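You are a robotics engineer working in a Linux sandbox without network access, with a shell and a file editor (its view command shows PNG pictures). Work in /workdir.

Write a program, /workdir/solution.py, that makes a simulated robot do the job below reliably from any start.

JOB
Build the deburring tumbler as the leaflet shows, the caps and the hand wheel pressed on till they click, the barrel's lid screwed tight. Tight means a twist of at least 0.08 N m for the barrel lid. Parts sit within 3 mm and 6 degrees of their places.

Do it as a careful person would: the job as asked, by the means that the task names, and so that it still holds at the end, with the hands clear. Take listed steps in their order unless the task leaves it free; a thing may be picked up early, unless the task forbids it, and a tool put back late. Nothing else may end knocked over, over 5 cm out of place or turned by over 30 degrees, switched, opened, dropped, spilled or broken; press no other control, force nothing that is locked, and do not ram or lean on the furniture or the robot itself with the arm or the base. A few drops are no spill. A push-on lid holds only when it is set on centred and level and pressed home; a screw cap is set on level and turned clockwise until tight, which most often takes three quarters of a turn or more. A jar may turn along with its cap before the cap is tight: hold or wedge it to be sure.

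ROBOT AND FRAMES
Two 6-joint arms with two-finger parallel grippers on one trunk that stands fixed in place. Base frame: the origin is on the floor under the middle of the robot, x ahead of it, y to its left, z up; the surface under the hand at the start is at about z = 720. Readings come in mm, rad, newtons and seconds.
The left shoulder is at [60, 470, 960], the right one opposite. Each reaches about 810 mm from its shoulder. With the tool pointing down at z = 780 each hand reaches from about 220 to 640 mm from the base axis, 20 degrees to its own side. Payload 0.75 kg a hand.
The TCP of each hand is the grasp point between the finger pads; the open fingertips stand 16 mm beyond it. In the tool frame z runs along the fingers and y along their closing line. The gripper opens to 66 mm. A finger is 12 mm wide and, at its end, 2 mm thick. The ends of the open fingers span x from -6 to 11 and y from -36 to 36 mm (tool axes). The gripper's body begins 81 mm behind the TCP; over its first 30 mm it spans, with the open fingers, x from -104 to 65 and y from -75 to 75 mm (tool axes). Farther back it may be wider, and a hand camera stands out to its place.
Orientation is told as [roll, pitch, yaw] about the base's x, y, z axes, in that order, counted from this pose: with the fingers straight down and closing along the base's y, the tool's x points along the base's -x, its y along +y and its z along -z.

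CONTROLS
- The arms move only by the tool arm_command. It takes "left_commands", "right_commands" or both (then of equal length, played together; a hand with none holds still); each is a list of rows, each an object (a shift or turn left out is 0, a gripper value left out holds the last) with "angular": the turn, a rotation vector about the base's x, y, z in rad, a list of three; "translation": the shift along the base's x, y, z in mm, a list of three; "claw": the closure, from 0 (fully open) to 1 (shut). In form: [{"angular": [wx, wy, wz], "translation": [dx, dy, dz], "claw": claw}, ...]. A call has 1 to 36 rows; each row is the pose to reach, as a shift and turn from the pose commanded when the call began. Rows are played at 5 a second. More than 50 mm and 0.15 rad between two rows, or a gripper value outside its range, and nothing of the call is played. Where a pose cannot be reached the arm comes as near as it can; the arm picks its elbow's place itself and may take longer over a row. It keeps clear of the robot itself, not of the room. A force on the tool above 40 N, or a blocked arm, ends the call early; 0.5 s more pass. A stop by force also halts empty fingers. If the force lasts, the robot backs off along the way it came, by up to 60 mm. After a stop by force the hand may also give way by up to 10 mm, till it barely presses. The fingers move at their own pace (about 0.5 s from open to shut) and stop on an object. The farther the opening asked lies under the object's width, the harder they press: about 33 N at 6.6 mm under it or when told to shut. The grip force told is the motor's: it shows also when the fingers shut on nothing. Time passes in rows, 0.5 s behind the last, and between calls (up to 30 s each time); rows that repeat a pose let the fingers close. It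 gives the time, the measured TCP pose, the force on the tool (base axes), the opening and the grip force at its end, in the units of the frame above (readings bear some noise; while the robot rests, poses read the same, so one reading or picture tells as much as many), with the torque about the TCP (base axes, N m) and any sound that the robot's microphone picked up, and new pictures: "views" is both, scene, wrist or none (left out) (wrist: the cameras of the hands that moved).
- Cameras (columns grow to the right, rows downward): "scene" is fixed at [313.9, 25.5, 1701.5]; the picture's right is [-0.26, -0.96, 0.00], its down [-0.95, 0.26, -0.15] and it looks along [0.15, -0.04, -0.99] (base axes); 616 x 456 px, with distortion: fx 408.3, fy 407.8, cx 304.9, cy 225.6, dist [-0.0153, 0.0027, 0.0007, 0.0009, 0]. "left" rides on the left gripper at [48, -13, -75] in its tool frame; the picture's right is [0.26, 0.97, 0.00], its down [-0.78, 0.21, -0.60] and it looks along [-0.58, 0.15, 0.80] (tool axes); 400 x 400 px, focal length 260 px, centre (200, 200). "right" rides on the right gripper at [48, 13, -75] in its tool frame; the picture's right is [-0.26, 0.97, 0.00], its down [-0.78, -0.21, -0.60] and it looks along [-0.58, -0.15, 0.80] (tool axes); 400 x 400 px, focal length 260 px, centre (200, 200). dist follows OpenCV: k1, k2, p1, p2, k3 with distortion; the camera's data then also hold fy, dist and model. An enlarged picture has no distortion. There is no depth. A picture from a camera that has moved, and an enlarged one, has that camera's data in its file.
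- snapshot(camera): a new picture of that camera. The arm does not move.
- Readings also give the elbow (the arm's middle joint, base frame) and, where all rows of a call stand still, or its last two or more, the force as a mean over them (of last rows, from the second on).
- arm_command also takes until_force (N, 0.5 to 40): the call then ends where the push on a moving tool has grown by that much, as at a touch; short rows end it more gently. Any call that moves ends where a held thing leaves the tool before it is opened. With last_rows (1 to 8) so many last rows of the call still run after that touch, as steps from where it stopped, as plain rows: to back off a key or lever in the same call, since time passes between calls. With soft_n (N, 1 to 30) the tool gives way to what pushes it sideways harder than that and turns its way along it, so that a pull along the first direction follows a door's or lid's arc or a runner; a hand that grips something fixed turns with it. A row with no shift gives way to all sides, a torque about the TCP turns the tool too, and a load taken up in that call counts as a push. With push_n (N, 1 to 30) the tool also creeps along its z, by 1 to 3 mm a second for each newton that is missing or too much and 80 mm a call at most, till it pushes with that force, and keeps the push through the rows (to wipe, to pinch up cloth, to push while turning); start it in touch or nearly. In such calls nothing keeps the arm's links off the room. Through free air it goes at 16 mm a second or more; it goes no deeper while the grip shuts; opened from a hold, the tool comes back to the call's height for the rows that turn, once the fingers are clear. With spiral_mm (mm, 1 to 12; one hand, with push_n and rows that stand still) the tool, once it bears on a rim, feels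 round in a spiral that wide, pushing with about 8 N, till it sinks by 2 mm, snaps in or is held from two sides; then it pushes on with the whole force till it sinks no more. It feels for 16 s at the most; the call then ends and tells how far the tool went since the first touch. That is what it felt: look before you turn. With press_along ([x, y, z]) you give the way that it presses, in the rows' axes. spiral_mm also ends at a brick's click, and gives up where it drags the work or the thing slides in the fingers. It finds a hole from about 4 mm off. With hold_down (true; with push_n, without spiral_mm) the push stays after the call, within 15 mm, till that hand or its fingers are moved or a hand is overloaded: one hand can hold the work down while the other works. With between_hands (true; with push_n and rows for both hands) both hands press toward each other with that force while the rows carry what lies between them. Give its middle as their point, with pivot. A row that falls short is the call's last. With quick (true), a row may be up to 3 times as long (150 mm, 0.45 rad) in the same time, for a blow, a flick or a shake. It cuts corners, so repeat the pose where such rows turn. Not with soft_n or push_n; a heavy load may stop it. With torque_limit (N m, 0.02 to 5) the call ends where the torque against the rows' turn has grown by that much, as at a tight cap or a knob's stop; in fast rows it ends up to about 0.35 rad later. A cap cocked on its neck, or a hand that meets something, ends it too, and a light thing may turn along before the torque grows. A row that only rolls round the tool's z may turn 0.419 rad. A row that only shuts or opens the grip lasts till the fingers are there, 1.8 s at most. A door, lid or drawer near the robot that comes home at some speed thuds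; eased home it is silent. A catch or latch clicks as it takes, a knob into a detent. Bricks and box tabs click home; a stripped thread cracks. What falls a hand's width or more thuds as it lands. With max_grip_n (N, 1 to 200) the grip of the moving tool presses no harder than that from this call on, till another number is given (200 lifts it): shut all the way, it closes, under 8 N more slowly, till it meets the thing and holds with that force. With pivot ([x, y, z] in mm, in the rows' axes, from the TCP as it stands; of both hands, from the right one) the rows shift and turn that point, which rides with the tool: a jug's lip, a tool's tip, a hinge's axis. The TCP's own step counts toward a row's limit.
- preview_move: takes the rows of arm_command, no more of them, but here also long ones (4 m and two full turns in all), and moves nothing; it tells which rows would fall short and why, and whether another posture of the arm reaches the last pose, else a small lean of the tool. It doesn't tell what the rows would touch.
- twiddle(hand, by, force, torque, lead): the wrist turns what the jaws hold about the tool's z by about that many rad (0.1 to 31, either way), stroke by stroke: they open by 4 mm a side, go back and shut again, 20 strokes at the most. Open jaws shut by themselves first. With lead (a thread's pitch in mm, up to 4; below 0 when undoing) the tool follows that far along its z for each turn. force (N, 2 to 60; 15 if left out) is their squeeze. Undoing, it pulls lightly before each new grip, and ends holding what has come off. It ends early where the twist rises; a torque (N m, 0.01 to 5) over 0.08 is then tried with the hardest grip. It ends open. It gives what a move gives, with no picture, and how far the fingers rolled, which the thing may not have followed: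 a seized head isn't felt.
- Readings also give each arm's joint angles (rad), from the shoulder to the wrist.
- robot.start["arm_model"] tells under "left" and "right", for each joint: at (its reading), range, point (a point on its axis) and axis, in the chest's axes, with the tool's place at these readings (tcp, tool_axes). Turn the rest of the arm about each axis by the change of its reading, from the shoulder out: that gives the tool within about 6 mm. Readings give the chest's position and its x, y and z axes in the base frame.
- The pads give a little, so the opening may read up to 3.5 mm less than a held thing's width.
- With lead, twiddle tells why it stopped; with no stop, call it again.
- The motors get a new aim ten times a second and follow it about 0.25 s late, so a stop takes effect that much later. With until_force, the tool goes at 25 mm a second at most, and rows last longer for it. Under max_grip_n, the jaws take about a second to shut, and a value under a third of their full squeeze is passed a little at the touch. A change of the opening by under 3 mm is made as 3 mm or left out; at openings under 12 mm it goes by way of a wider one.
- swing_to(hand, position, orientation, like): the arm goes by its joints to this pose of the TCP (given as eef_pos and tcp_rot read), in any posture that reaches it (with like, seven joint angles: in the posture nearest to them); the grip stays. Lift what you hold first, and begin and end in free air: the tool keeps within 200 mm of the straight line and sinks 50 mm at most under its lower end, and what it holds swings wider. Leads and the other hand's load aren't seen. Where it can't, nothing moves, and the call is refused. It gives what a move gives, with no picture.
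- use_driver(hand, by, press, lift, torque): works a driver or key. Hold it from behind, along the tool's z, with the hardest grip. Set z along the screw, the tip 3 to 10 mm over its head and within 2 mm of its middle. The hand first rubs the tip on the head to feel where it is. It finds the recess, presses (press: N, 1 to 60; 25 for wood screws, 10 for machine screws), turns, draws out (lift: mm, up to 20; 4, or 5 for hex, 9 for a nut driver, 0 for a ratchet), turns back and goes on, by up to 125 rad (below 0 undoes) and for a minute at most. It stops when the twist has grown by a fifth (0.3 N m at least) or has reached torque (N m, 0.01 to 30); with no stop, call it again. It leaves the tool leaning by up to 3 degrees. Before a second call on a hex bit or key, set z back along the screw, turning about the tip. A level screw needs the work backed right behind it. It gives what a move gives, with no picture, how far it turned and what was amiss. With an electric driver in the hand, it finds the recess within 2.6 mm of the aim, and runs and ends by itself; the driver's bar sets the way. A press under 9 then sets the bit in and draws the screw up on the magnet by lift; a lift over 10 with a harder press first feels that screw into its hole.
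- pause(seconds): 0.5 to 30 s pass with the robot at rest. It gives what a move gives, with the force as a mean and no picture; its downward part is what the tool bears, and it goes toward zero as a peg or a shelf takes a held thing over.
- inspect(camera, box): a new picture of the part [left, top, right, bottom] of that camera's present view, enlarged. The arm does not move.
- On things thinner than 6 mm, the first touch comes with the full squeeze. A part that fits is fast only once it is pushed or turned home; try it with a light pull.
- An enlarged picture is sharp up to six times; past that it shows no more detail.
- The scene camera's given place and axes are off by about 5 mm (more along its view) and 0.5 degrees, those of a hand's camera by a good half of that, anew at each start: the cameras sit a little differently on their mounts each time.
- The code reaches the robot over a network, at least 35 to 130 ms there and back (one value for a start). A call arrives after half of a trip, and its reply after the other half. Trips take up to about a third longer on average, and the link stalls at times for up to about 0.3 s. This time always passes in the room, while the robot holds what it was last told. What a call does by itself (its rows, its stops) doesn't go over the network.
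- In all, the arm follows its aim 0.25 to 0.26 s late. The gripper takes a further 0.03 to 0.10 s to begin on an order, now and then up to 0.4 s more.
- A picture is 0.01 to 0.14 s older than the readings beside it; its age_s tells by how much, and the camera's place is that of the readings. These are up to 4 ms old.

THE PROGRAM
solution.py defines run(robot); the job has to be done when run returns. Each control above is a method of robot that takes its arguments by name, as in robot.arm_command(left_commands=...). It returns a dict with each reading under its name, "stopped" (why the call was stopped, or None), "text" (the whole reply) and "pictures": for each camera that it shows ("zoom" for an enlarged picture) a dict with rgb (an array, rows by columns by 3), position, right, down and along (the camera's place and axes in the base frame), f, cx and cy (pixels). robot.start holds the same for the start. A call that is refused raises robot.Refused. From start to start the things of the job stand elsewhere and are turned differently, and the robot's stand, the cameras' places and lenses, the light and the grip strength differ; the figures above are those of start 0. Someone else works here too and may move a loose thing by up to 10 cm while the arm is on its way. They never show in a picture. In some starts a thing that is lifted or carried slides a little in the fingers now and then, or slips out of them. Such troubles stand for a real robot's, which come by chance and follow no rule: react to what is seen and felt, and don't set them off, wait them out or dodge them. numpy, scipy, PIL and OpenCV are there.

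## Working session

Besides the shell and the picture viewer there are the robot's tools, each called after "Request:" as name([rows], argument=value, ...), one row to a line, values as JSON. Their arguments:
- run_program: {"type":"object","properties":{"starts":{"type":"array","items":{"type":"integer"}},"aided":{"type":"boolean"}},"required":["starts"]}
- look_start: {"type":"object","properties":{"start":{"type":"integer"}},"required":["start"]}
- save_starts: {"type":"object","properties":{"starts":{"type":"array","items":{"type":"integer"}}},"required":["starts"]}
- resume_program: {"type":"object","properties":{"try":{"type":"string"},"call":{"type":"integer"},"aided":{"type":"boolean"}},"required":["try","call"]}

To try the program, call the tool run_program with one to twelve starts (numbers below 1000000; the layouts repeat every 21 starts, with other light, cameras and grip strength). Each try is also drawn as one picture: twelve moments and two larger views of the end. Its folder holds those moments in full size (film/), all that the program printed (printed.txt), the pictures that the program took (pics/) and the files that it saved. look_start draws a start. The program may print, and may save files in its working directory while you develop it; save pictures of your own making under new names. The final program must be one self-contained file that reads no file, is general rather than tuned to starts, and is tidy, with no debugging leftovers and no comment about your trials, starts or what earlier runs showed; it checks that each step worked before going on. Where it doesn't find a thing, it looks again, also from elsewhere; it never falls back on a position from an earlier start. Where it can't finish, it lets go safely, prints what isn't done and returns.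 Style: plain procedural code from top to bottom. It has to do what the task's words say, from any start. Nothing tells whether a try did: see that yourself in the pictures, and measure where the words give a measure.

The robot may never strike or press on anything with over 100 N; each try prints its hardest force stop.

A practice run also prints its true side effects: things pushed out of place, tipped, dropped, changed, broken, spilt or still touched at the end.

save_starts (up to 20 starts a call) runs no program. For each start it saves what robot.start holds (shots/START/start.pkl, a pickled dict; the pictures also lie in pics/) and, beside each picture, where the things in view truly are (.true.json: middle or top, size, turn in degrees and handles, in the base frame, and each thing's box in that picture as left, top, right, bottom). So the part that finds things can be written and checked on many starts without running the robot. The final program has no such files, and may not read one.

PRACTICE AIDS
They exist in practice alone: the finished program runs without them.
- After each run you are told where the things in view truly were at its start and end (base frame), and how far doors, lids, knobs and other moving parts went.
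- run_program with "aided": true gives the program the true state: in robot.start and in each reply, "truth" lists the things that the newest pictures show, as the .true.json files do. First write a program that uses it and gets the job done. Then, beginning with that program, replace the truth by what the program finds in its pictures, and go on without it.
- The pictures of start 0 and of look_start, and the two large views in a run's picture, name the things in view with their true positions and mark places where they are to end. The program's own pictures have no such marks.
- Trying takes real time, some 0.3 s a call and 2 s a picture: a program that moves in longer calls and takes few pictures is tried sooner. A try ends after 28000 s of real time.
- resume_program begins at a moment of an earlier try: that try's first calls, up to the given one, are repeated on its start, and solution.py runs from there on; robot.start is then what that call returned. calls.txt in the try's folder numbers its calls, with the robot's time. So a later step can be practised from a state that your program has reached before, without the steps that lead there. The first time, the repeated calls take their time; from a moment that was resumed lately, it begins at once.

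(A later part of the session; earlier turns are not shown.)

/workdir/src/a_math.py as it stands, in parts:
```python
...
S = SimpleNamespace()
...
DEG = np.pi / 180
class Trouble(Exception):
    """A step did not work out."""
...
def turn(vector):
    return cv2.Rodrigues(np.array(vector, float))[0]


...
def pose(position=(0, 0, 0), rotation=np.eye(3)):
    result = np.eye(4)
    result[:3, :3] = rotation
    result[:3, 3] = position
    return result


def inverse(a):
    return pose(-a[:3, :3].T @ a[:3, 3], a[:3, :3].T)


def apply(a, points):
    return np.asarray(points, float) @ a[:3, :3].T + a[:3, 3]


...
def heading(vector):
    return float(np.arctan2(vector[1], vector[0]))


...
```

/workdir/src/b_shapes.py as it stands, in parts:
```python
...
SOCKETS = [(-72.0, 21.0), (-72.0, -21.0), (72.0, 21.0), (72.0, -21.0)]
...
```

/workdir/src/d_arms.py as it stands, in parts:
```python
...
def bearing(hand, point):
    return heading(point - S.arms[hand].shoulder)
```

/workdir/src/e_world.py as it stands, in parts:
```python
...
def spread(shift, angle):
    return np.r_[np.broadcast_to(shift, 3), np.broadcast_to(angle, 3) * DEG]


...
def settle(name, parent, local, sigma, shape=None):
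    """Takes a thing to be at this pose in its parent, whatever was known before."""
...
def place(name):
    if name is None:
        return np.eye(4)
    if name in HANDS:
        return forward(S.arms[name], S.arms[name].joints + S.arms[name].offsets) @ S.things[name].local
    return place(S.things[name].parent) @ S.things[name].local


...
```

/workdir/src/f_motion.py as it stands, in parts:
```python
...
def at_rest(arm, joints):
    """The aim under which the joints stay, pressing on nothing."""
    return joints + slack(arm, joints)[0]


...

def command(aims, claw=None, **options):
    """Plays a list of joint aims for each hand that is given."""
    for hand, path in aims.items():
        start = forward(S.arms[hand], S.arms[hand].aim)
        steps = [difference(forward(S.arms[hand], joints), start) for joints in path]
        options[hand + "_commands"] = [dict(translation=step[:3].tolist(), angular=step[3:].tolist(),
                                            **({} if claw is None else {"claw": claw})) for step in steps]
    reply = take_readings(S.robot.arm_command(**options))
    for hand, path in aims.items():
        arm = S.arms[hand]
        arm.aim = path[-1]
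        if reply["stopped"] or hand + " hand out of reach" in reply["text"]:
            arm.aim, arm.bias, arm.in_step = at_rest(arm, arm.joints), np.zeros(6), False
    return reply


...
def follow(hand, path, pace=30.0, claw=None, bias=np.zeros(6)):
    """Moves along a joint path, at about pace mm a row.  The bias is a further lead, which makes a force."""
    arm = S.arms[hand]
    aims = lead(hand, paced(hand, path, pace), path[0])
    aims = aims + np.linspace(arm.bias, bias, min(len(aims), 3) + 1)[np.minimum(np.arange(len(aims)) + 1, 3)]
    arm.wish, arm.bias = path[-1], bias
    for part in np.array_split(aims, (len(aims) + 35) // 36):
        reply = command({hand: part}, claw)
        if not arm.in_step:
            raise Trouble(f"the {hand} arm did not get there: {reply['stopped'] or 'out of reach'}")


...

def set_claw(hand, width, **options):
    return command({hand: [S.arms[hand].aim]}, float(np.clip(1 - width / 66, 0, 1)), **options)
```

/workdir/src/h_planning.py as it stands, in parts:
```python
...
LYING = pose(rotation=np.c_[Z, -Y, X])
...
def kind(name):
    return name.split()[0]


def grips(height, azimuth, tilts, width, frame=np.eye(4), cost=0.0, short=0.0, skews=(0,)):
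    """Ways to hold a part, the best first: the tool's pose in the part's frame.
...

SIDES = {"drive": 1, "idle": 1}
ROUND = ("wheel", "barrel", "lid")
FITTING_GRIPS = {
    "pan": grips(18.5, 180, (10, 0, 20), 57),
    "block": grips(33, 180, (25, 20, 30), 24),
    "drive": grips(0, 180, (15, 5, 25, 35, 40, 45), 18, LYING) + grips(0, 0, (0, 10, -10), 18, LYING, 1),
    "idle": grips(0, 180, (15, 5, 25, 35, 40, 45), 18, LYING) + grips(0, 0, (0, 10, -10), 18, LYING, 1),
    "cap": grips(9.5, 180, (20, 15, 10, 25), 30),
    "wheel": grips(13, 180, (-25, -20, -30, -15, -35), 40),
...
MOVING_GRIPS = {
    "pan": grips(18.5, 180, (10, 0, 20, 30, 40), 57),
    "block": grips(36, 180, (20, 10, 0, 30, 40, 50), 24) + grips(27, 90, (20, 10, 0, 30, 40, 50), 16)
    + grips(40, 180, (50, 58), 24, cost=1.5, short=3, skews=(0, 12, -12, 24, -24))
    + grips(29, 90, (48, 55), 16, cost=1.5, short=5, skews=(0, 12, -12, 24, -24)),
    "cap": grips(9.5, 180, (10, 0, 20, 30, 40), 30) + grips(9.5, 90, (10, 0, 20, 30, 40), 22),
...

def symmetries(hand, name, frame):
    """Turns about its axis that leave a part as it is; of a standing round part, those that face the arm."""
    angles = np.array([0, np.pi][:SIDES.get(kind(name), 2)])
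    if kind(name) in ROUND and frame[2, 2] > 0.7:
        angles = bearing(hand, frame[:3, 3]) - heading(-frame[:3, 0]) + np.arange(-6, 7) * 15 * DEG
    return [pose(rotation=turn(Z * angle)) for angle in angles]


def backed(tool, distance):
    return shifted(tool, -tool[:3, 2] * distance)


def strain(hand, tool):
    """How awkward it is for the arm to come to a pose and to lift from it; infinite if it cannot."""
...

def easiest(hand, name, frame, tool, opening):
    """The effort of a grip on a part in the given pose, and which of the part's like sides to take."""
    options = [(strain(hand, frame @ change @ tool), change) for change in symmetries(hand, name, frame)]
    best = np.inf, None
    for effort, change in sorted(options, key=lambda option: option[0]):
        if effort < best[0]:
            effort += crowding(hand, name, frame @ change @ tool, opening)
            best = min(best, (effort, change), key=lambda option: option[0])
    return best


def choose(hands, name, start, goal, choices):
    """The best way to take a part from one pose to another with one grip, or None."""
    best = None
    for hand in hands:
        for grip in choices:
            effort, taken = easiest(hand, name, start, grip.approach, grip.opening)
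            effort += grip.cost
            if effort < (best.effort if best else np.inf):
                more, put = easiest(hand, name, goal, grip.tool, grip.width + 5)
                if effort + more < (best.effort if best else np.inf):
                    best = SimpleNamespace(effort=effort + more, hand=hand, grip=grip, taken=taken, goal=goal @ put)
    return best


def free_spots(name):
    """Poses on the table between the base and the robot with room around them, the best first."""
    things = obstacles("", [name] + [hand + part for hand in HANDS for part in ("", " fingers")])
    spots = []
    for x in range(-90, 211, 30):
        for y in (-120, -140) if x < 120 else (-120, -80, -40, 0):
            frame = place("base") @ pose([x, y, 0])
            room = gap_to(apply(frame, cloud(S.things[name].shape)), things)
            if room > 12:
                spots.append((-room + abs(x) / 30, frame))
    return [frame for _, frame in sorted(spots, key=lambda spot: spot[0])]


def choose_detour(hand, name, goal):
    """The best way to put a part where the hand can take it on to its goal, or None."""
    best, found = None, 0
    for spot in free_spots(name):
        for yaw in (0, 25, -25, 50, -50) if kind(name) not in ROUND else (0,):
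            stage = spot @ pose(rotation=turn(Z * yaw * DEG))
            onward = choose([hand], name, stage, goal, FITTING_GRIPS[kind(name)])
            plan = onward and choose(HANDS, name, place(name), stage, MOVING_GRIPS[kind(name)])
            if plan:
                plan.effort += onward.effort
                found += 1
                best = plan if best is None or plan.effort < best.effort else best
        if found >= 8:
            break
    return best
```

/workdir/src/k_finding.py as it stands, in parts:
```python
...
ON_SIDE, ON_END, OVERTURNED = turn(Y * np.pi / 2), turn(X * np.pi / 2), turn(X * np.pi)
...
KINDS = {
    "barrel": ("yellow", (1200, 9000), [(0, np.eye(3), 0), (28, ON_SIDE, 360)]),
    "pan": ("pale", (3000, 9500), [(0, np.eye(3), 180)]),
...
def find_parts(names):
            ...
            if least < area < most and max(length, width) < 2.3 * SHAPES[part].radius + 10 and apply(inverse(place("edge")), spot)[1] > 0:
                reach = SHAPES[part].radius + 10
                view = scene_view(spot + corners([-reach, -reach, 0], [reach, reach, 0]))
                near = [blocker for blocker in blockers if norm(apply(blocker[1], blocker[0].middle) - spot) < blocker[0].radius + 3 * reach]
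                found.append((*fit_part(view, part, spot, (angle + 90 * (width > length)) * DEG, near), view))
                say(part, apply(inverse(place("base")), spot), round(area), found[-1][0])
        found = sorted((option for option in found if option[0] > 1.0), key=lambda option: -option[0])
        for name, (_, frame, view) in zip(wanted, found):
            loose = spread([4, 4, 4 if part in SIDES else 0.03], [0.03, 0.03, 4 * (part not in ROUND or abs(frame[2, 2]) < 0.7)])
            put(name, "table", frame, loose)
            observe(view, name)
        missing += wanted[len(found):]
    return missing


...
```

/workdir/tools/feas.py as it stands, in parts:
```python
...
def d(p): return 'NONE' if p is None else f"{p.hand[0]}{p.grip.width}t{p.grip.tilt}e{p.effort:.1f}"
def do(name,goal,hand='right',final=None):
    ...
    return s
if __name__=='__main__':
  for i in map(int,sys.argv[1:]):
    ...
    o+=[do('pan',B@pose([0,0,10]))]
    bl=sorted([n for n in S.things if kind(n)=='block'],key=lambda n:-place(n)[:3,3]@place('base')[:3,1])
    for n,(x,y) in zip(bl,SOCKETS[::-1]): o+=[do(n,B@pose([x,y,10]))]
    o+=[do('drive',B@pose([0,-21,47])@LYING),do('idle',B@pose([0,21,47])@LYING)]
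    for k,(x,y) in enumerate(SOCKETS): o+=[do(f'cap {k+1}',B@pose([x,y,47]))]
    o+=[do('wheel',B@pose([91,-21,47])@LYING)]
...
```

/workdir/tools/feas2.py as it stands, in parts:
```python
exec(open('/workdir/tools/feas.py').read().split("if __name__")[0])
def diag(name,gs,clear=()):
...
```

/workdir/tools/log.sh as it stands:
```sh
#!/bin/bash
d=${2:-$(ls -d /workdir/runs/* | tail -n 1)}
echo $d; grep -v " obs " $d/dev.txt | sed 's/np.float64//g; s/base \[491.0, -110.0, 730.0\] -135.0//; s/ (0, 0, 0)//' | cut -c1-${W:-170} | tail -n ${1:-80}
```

```bash
cd /workdir && W=190 tools/log.sh 200 runs/032_start5 | head -60; cat runs/032_start5/printed.txt | tail -5
```

```text
runs/032_start5
[549] same 0.00 depth -90.14 [-7.8  0.7 83. ] 89 [-56.6   0.   84. ] 89
[553]    4 roll -21.6 [10.94  1.28 78.57] F[10.17 -2.44  2.9 ] T[ 0.27  0.13 -0.03] w55.4 4.9 | L 45.3 [ 0.01 -0.08 -0.05]
[555] same 0.48 depth -89.78 [-8.5  0.  78. ] 91 [-57.3   0.7  78. ] 91
[559]    4 roll -21.9 [11.58  0.74 77.42] F[11.3  -3.71  1.7 ] T[ 0.25  0.12 -0.01] w55.8 4.7 | L 45.5 [-0.13 -0.15 -0.16]
[561] same 0.47 depth -89.57 [-8.5  0.  78. ] 91 [-57.3   0.7  78. ] 91
[565]    4 roll -21.7 [11.82  0.29 77.48] F[11.09 -3.64  2.9 ] T[0.23 0.13 0.01] w55.7 6.4 | L 45.1 [0.13 0.01 0.  ]
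[567] same 0.57 depth -89.42 [-8.5  0.  78. ] 90 [-56.6   0.   78. ] 90
[571]    4 roll -21.8 [10.62  0.71 78.13] F[10.95 -2.65  2.9 ] T[0.22 0.11 0.08] w55.5 5.9 | L 45.2 [ 0.03  0.   -0.1 ]
[573] same 0.87 depth -89.22 [-8.5  0.  79. ] 89 [-56.6   0.   79. ] 89
[577]    4 roll -21.8 [11.48  1.3  77.45] F[11.73 -3.29  2.3 ] T[0.21 0.11 0.01] w55.7 3.7 | L 45.4 [-0.12 -0.09 -0.17]
[579] same 0.64 depth -88.96 [-7.8  0.7 79. ] 89 [-55.9   0.7  80. ] 89
[583]    4 roll -21.8 [11.77  0.04 77.37] F[10.95 -3.64  1.5 ] T[0.21 0.15 0.06] w55.4 5.6 | L 45.3 [ 0.11 -0.05  0.07]
[585] same 0.83 depth -88.56 [-7.1  0.  79. ] 90 [-55.2   0.   80. ] 90
[589]    4 roll -22.0 [11.63 -0.13 77.03] F[ 9.04 -3.99  0.8 ] T[0.21 0.11 0.  ] w55.7 4.2 | L 45.2 [-0.06  0.01 -0.12]
[591] same 0.93 depth -88.29 [-7.1  0.  79. ] 89 [-53.7   0.   80. ] 89
[595]    7 roll -22.0 [11.59  0.17 77.61] F[ 9.68 -3.07  1.6 ] T[ 0.22  0.11 -0.01] w55.4 8.8 | L 45.3 [-0.11 -0.03 -0.17]
[597] same 0.92 depth -87.95 [-5.7  0.  79. ] 89 [-52.3   0.   79. ] 89
[601]    7 roll -21.7 [10.32  1.16 78.13] F[11.51 -3.78  2.  ] T[0.21 0.18 0.02] w55.5 9.4 | L 45.4 [-0.13 -0.16 -0.17]
[603] same 0.89 depth -87.54 [-7.1  0.  78. ] 90 [-53.    0.7  78. ] 90
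[607]    10 roll -21.9 [11.78  0.46 76.84] F[10.95 -3.36  0.6 ] T[ 0.18  0.11 -0.02] w55.7 8.7 | L 45.3 [-0.09 -0.11 -0.12]
[609] same 0.90 depth -87.09 [-7.1  0.  78. ] 90 [-53.    0.7  78. ] 90
[613]    10 roll -21.8 [10.73  0.95 78.54] F[10.03 -2.3   2.4 ] T[ 0.18  0.11 -0.01] w55.7 8.5 | L 45.2 [ 0.04 -0.04 -0.02]
[615] same 0.87 depth -86.72 [-6.4 -0.7 78. ] 90 [-52.3   0.   78. ] 90
[619]    15 roll -21.7 [11.09  0.74 78.26] F[ 9.18 -3.14  1.8 ] T[0.26 0.05 0.03] w55.4 12.7 | L 45.2 [-0.   -0.01  0.05]
[621] same 0.87 depth -86.34 [-6.4 -0.7 78. ] 90 [-51.6  -0.7  78. ] 90
[625]    15 roll -21.7 [11.02  0.63 77.56] F[10.24 -3.36  0.9 ] T[ 0.48  0.04 -0.04] w55.4 12.9 | L 45.3 [-0.25 -0.02  0.06]
[627] same 0.73 depth -85.98 [-7.1  0.  78. ] 90 [-52.3   0.   78. ] 90
[631]    22 roll -21.4 [10.1   1.82 78.41] F[ 5.65 -2.14  0.8 ] T[0.57 0.06 0.  ] w55.4 19.7 | L 45.2 [-0.28 -0.01  0.05]
[633] same 0.79 depth -85.92 [-7.1  0.  77. ] 90 [-52.3   0.   77. ] 90
[637]    22 roll -21.9 [13.57 -3.79 73.12] F[10.74 -4.7  -2.3 ] T[ 0.45  0.11 -0.19] w52.2 18.4 | L 45.7 [-0.43 -0.42  0.13]
[639] same 0.02 depth -85.73 [-5.7 -1.4 84. ] 94 [-50.9   0.   80. ] 94
[643]    22 roll -22.1 [13.1  -7.19 73.13] F[10.66 -5.34 -0.8 ] T[ 0.47  0.03 -0.23] w51.0 17.5 | L 45.6 [-0.5  -0.18  0.09]
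[645] same 0.39 depth -85.73 [-4.9 -2.1 89. ] 98 [-49.5  -1.4  83. ] 98
[649]    22 roll -22.1 [11.75 -8.12 75.19] F[ 9.11 -4.48 -0.8 ] T[ 0.47  0.17 -0.14] w51.2 19.0 | L 45.6 [-0.48 -0.28  0.12]
[651] same 0.18 depth -85.73 [-5.7 -2.8 91. ] 98 [-50.2  -3.5  85. ] 98
[655]    22 roll -22.4 [ 13.28 -11.33  71.78] F[ 6.21 -3.27 -3.8 ] T[ 0.23 -0.26  0.03] w49.0 19.3 | L 45.9 [-0.43 -0.39  0.09]
[657] same -0.23 depth -85.73 [-4.9 -3.5 95. ] 102 [-49.5  -4.2  86. ] 102
[661]    22 roll -22.3 [ 13.48 -11.81  71.51] F[ 8.47 -6.39 -1.3 ] T[ 0.48  0.03 -0.18] w48.8 18.5 | L 45.9 [-0.5  -0.4   0.22]
[663] same 0.67 depth -85.73 [-4.9 -3.5 96. ] 102 [-48.8  -4.9  87. ] 102
[667]    22 roll -22.3 [ 12.77 -12.02  72.19] F[10.87 -6.68 -1.5 ] T[ 0.48  0.04 -0.13] w48.8 17.4 | L 45.8 [-0.47 -0.27  0.1 ]
[669] same -0.05 depth -85.73 [-3.5 -3.5 98. ] 103 [-47.4  -4.9  88. ] 103
[673]    22 roll -22.3 [ 12.25 -12.17  74.06] F[10.52 -5.05  0.  ] T[ 0.51  0.1  -0.04] w48.8 18.2 | L 45.7 [-0.48 -0.27  0.09]
[675] same -0.18 depth -85.73 [ -3.5  -3.5 100. ] 104 [-47.4  -6.4  89. ] 104
[679]    22 roll -22.5 [ 11.24 -15.58  75.32] F[10.23 -6.04  0.2 ] T[ 0.5   0.15 -0.09] w49.0 18.6 | L 45.6 [-0.18 -0.2   0.29]
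[681] same -0.10 depth -85.73 [ -2.8  -5.7 101. ] 100 [-46.7  -9.9  93. ] 100
[685]    22 roll -22.6 [ 12.3  -17.68  73.65] F[10.37 -6.61 -1.1 ] T[ 0.55  0.1  -0.09] w48.6 17.4 | L 45.6 [-0.5  -0.2   0.13]
[687] same 0.11 depth -85.73 [ -2.8  -8.5 101. ] 99 [-47.4 -10.6  94. ] 99
[691]    22 roll -22.4 [ 12.89 -17.57  73.21] F[10.51 -7.17 -0.6 ] T[ 0.52  0.1  -0.09] w48.3 18.6 | L 45.6 [-0.52 -0.23  0.13]
[693] same 0.97 depth -85.73 [ -2.1  -7.8 101. ] 99 [-46.7  -9.9  94. ] 99
[697]    !! stopped in row 12 (left hand): the held thing left the tool; the commanded pose is now the measured one ['stopped in row 12 (left hand): the held thing left the tool; the command
    follow("right", straight("right", S.arms["right"].wish, [roll_pose(roll) for roll in np.linspace(start, end, 7)]), 12)
    ~~~~~~^^^^^^^^^^^^^^^^^^^^^^^^^^^^^^^^^^^^^^^^^^^^^^^^^^^^^^^^^^^^^^^^^^^^^^^^^^^^^^^^^^^^^^^^^^^^^^^^^^^^^^^^^^^^^^^^
  File "solution.py", line 824, in follow
    raise Trouble(f"the {hand} arm did not get there: {reply['stopped'] or 'out of reach'}")
<run_path>.Trouble: the right arm did not get there: stopped in row 12 (left hand): the held thing left the tool; the commanded pose is now the measured one
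```

```bash
cd /workdir && python3 - <<'E'
def sub(p,*pairs):
    s=open(p).read()
    for a,b in pairs:
        assert s.count(a)==1,(p,a,s.count(a))
        s=s.replace(a,b)
    open(p,'w').write(s)
def cut(p,a,b,new):
    s=open(p).read();i=s.index(a);j=s.index(b,i) if b else len(s);open(p,'w').write(s[:i]+new+s[j:])
open('tools/ed.py','w').write('''def sub(p,*pairs):
    p='/workdir/'+p;s=open(p).read()
    for a,b in pairs:
        assert s.count(a)==1,(p,a,s.count(a))
        s=s.replace(a,b)
    open(p,'w').write(s)
def cut(p,a,b,new):
    p='/workdir/'+p;s=open(p).read();i=s.index(a);j=s.index(b,i) if b else len(s);open(p,'w').write(s[:i]+new+s[j:])
''')
sub('src/f_motion.py',
('''        if reply["stopped"] or hand + " hand out of reach" in reply["text"]:
            arm.aim''','''        if cut_short(hand, reply):
            arm.aim'''),
('''def command(aims''','''def cut_short(hand, reply):
    return reply["stopped"] or (hand + " hand out of reach" in reply["text"] and "out of reach")


def command(aims'''),
('''        reply = command({hand: part}, claw)
        if not arm.in_step:
            raise Trouble(f"the {hand} arm did not get there: {reply['stopped'] or 'out of reach'}")''',
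'''        reason = cut_short(hand, command({hand: part}, claw))
        if reason:
            raise Trouble(f"the {hand} arm did not get there: {reason}")'''),
('''            arm.aim, arm.bias, arm.in_step = at_rest(arm, arm.joints), np.zeros(6), False''',
'''            arm.aim, arm.wish, arm.bias, arm.in_step = at_rest(arm, arm.joints), arm.joints, np.zeros(6), False'''),
('''def set_claw(hand, width, **options):
    return command({hand: [S.arms[hand].aim]}, float(np.clip(1 - width / 66, 0, 1)), **options)
''','''def set_claw(hand, width):
    command({hand: [S.arms[hand].aim]}, float(np.clip(1 - width / 66, 0, 1)))


def shut(hand, width, force=200):
    """Shuts the fingers on something that is about so wide."""
    command({hand: [S.arms[hand].aim]}, 1.0, max_grip_n=force)
    if S.arms[hand].width > width + 2.5:
        command({hand: [S.arms[hand].aim] * 4}, 1.0)
    if not width - 6 < S.arms[hand].width < width + 2.5:
        raise Trouble(f"the {hand} fingers stopped at {S.arms[hand].width} mm, not at about {width}")
'''))
sub('src/h_planning.py',
('''    "drive": grips(0, 180, (15, 5, 25, 35, 40, 45), 18, LYING) + grips(0, 0, (0, 10, -10), 18, LYING, 1),
    "idle": grips(0, 180, (15, 5, 25, 35, 40, 45), 18, LYING) + grips(0, 0, (0, 10, -10), 18, LYING, 1),
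''','''    "drive": ROLLER_GRIPS,
    "idle": ROLLER_GRIPS,
'''),
('''SIDES = {"drive": 1, "idle": 1}
''','''ROLLERS = ("drive", "idle")
'''),
('''FITTING_GRIPS = {''','''ROLLER_GRIPS = grips(0, 180, (15, 5, 25, 35, 40, 45), 18, LYING) + grips(0, 0, (0, 10, -10), 18, LYING, 1) \\
    + grips(0, 180, (25, 15, 35), 18, LYING, 1.5, short=18)
FITTING_GRIPS = {'''))
cut('src/h_planning.py','def symmetries','def backed','''def symmetries(hand, name, frame, rolls):
    """Turns about its axis that leave a part as it is, each with its cost.

    A round part is taken facing the arm if it stands, and from above or with one of the rolls if it lies.
    """
    if kind(name) in ROUND and abs(frame[2, 2]) > 0.7:
        facing = (bearing(hand, frame[:3, 3]) - heading(-frame[:3, 0])) * np.sign(frame[2, 2])
        options = [(facing + step * 15 * DEG, 0) for step in range(-6, 7)]
    elif kind(name) in ROUND + ROLLERS:
        options = [(roll * DEG, abs(roll) / 15) for roll in rolls]
    else:
        options = [(0, 0), (np.pi, 0)]
    return [(pose(rotation=turn(Z * angle)), cost) for angle, cost in options]


''')
sub('src/h_planning.py',
('def easiest(hand, name, frame, tool, opening):','def easiest(hand, name, frame, tool, opening, rolls=(0,)):'),
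('''[(strain(hand, frame @ change @ tool), change) for change in symmetries(hand, name, frame)]''','''[(strain(hand, frame @ change @ tool) + cost, change) for change, cost in symmetries(hand, name, frame, rolls)]'''),
('easiest(hand, name, start, grip.approach, grip.opening)','easiest(hand, name, start, grip.approach, grip.opening, (0, 10, -10, 20, -20))'),
('SimpleNamespace(effort=effort + more, hand=hand, grip=grip, taken=taken, goal=goal @ put)','SimpleNamespace(name=name, effort=effort + more, hand=hand, grip=grip, taken=taken,\n                                           goal=goal @ put, detour=False)'),
('''    """Poses on the table between the base and the robot with room around them, the best first."""''','''    """Poses along the table's near edge with room around them, the best first."""'''),
('''    spots = []
    for x in range(-90, 211, 30):
        for y in (-120, -140) if x < 120 else (-120, -80, -40, 0):
            frame = place("base") @ pose([x, y, 0])
''','''    abreast, spots = apply(inverse(place("edge")), place("base")[:3, 3])[0], []
    for x in range(-90, 211, 30):
        for y in (80, 60) if x < 120 else (80, 120, 160, 200):
            frame = place("edge") @ pose([abreast + x, y, 0])
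'''),
('''                plan.effort += onward.effort
''','''                plan.effort, plan.detour = plan.effort + onward.effort + 0.5, True
'''))
open('src/h_planning.py','a').write('''

def choose_way(hand, names, goal):
    """The easiest way to bring one of these parts to the goal, straight or by a detour."""
    plans = [choose([hand], name, place(name), goal, FITTING_GRIPS[kind(name)]) for name in names]
    if min([plan.effort for plan in plans if plan], default=np.inf) > 4:
        plans += [choose_detour(hand, name, goal) for name in names if kind(name) in MOVING_GRIPS]
    if not any(plans):
        raise Trouble(f"no grip takes the {kind(names[0])} to its place")
    return min(filter(None, plans), key=lambda plan: plan.effort)
''')
sub('src/k_finding.py',('part in SIDES','part in ROLLERS'),('(28, ON_SIDE, 360)','(28, LYING[:3, :3], 360)'))
sub('tools/feas.py')
cut('tools/feas.py','def do(','if __name__','''def do(names,goal,hand='right',final=None):
    b=inverse(place('base'));names=[n for n in S.things if kind(n)==names and S.things[n].parent=='table'];s=f"{names[0][:2]}:"
    try: p=choose_way(hand,names,goal)
    except Trouble: settle(names[0],'base',b@goal,spread(1,1));return s+'NONE'
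    name=p.name;s+=d(p)
    if p.effort>6: s+=str(apply(b,place(name)[:3,3])[:2].round())
    if p.detour: s+='>'+d(choose([hand],name,p.goal,goal,FITTING_GRIPS[kind(name)]))
    settle(name,'base',b@(goal if final is None else final),spread(1,1))
    return s
''')
sub('tools/feas.py',("""    bl=sorted([n for n in S.things if kind(n)=='block'],key=lambda n:-place(n)[:3,3]@place('base')[:3,1])
    for n,(x,y) in zip(bl,SOCKETS[::-1]): o+=[do(n,""","""    for (x,y) in SOCKETS[::-1]: o+=[do('block',"""),("f'cap {k+1}'","'cap'"))
E
export OMP_NUM_THREADS=1 OPENBLAS_NUM_THREADS=1; python3 tools/feas.py 0 2 4 6 7 9 > v/f1.txt & python3 tools/feas.py 10 12 13 14 15 18 > v/f2.txt; wait; cat v/f1.txt v/f2.txt
```

```text
0 pa:r57t0e2.8 bl:r24t20e1.2 bl:l16t10e3.7>r24t20e1.9 bl:l16t30e3.5>r24t25e1.1 bl:l16t50e7.1[-283.  -11.]>r24t25e1.8 dr:r18t25e1.9 id:r18t25e2.9 ca:r30t20e2.0 ca:r30t20e2.8 ca:r30t10e2.2 ca:r30t20e2.9 wh:NONE ba:l56t65e5.0>r56t78e1.2 li:r33t10e5.1>l33t70e3.7 15s
2 pa:r57t20e5.0 bl:l16t10e2.8>r24t20e1.1 bl:l16t20e3.5>r24t20e1.9 bl:l16t30e3.6>r24t25e1.1 bl:l16t30e3.5>r24t25e1.8 dr:r18t35e4.0 id:r18t35e4.2 ca:r30t20e2.3 ca:r30t20e2.9 ca:r30t20e2.3 ca:r22t10e5.0>r30t10e2.2 wh:NONE ba:r56t50e3.1>r56t78e1.2 li:r33t10e5.0>l33t70e3.7 23s
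4 pa:r57t0e2.6 bl:l16t20e2.6>r24t20e1.2 bl:l16t20e3.9>r24t20e1.9 bl:l16t30e3.1>r24t25e1.1 bl:l16t30e4.3>r24t25e1.8 dr:r18t35e2.9 id:r18t35e4.6 ca:r30t20e2.1 ca:r30t20e2.7 ca:r30t10e1.9 ca:r30t10e2.4 wh:NONE ba:l56t60e2.9>r56t78e1.2 li:r33t10e5.0>l33t70e3.7 19s
6 pa:r57t10e3.2 bl:r24t30e2.6 bl:l16t20e3.3>r24t20e1.9 bl:l16t30e3.4>r24t25e1.1 bl:l16t50e5.8>r24t25e1.8 dr:r18t15e1.7 id:r18t15e2.4 ca:r30t25e2.4 ca:r30t20e3.1 ca:r30t10e1.9 ca:r22t10e4.9>r30t10e2.2 wh:NONE ba:r56t50e3.4>r56t78e1.2 li:r33t10e5.0>l33t70e3.7 17s
7 pa:r57t20e4.8 bl:l16t20e2.7>r24t20e1.2 bl:l16t20e3.4>r24t20e1.9 bl:l16t30e3.6>r24t25e1.1 bl:l16t50e5.3>r24t25e1.8 dr:r18t15e1.7 id:r18t15e2.5 ca:r30t20e2.5 ca:r30t25e3.2 ca:r30t10e2.6 ca:r30t10e2.3 wh:NONE ba:r56t74e3.8 li:r33t10e5.0>l33t70e3.7 16s
9 pa:r57t0e2.7 bl:r24t30e2.5 bl:l16t20e3.7>r24t20e1.9 bl:r24t30e3.2 bl:r24t50e7.9[-151.   42.]>r24t25e1.8 dr:r18t25e2.2 id:r18t25e2.8 ca:r30t20e2.3 ca:r30t25e3.0 ca:r30t10e3.1 ca:r22t20e5.5>r30t10e2.2 wh:NONE ba:l56t60e2.8>r56t78e1.2 li:r33t10e5.0>l33t70e3.7 14s
10 pa:r57t0e2.7 bl:l16t20e2.7>r24t20e1.2 bl:l16t20e3.6>r24t20e1.9 bl:l16t20e2.8>r24t25e1.1 bl:l16t55e8.0[-160.  -16.]>r24t25e1.8 dr:r18t25e2.5 id:r18t35e2.8 ca:r30t20e2.0 ca:r30t20e2.9 ca:r30t10e2.2 ca:r30t25e3.4 wh:NONE ba:l56t65e2.8>r56t78e1.2 li:r33t10e5.0>l33t70e3.7 21s
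12 pa:r57t20e4.9>r57t0e3.0 bl:l16t20e2.6>r24t20e1.2 bl:l16t30e4.6>r24t20e1.9 bl:l16t50e5.0>r24t25e1.1 bl:r24t40e6.5[-130.   27.]>r24t25e2.2 dr:r18t15e1.5 id:r18t15e1.7 ca:r30t20e2.3 ca:r30t20e2.7 ca:r30t20e2.4 ca:r30t20e2.9 wh:NONE ba:r56t65e5.6>r56t78e1.2 li:r33t10e5.1>l33t70e3.7 20s
13 pa:r57t0e2.7 bl:l16t10e2.8>r24t20e1.2 bl:l16t20e3.5>r24t20e1.9 bl:l16t20e3.2>r24t25e1.1 bl:l16t30e3.5>r24t25e1.8 dr:r18t35e3.3 id:r18t35e5.5 ca:r30t25e2.4 ca:r30t20e3.2 ca:r30t10e2.0 ca:r22t20e5.3>r30t10e2.2 wh:NONE ba:l56t65e4.3>r56t78e1.2 li:r33t10e5.0>l33t70e3.7 19s
14 pa:r57t10e3.6 bl:l16t20e2.5>r24t20e1.2 bl:l16t20e3.5>r24t20e1.9 bl:l16t20e3.2>r24t25e1.1 bl:l16t48e10.5[-268.  -12.]>r24t25e1.8 dr:r18t5e1.8 id:r18t5e1.9 ca:r30t20e2.2 ca:r30t20e2.9 ca:r30t10e1.7 ca:r30t25e3.5 wh:NONE ba:r56t40e3.0>r56t78e1.2 li:r33t10e5.0>l33t70e3.7 23s
15 pa:r57t20e5.9 bl:l16t20e2.7>r24t20e1.1 bl:l16t20e3.5>r24t20e1.9 bl:l16t48e7.2[-276.  -40.]>r24t25e1.1 bl:l16t55e11.3[-169.   12.]>r24t25e1.8 dr:r18t35e2.8 id:r18t35e5.2 ca:r30t25e2.3 ca:r30t25e2.9 ca:r30t15e2.6 ca:r30t0e4.7>r30t10e2.1 wh:NONE ba:l56t65e4.2>r56t78e1.2 li:r33t10e5.5>l33t70e3.7 20s
18 pa:r57t10e3.1 bl:r24t30e3.2 bl:l16t20e3.4>r24t20e1.9 bl:l16t20e2.6>r24t25e1.1 bl:l16t30e5.0>r24t25e1.8 dr:r18t5e1.7 id:r18t15e1.7 ca:r30t20e2.1 ca:r30t20e2.7 ca:r30t10e2.1 ca:r30t20e2.9 wh:NONE ba:l56t60e2.7>r56t78e1.2 li:r33t10e5.0>l33t70e3.7 15s
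```

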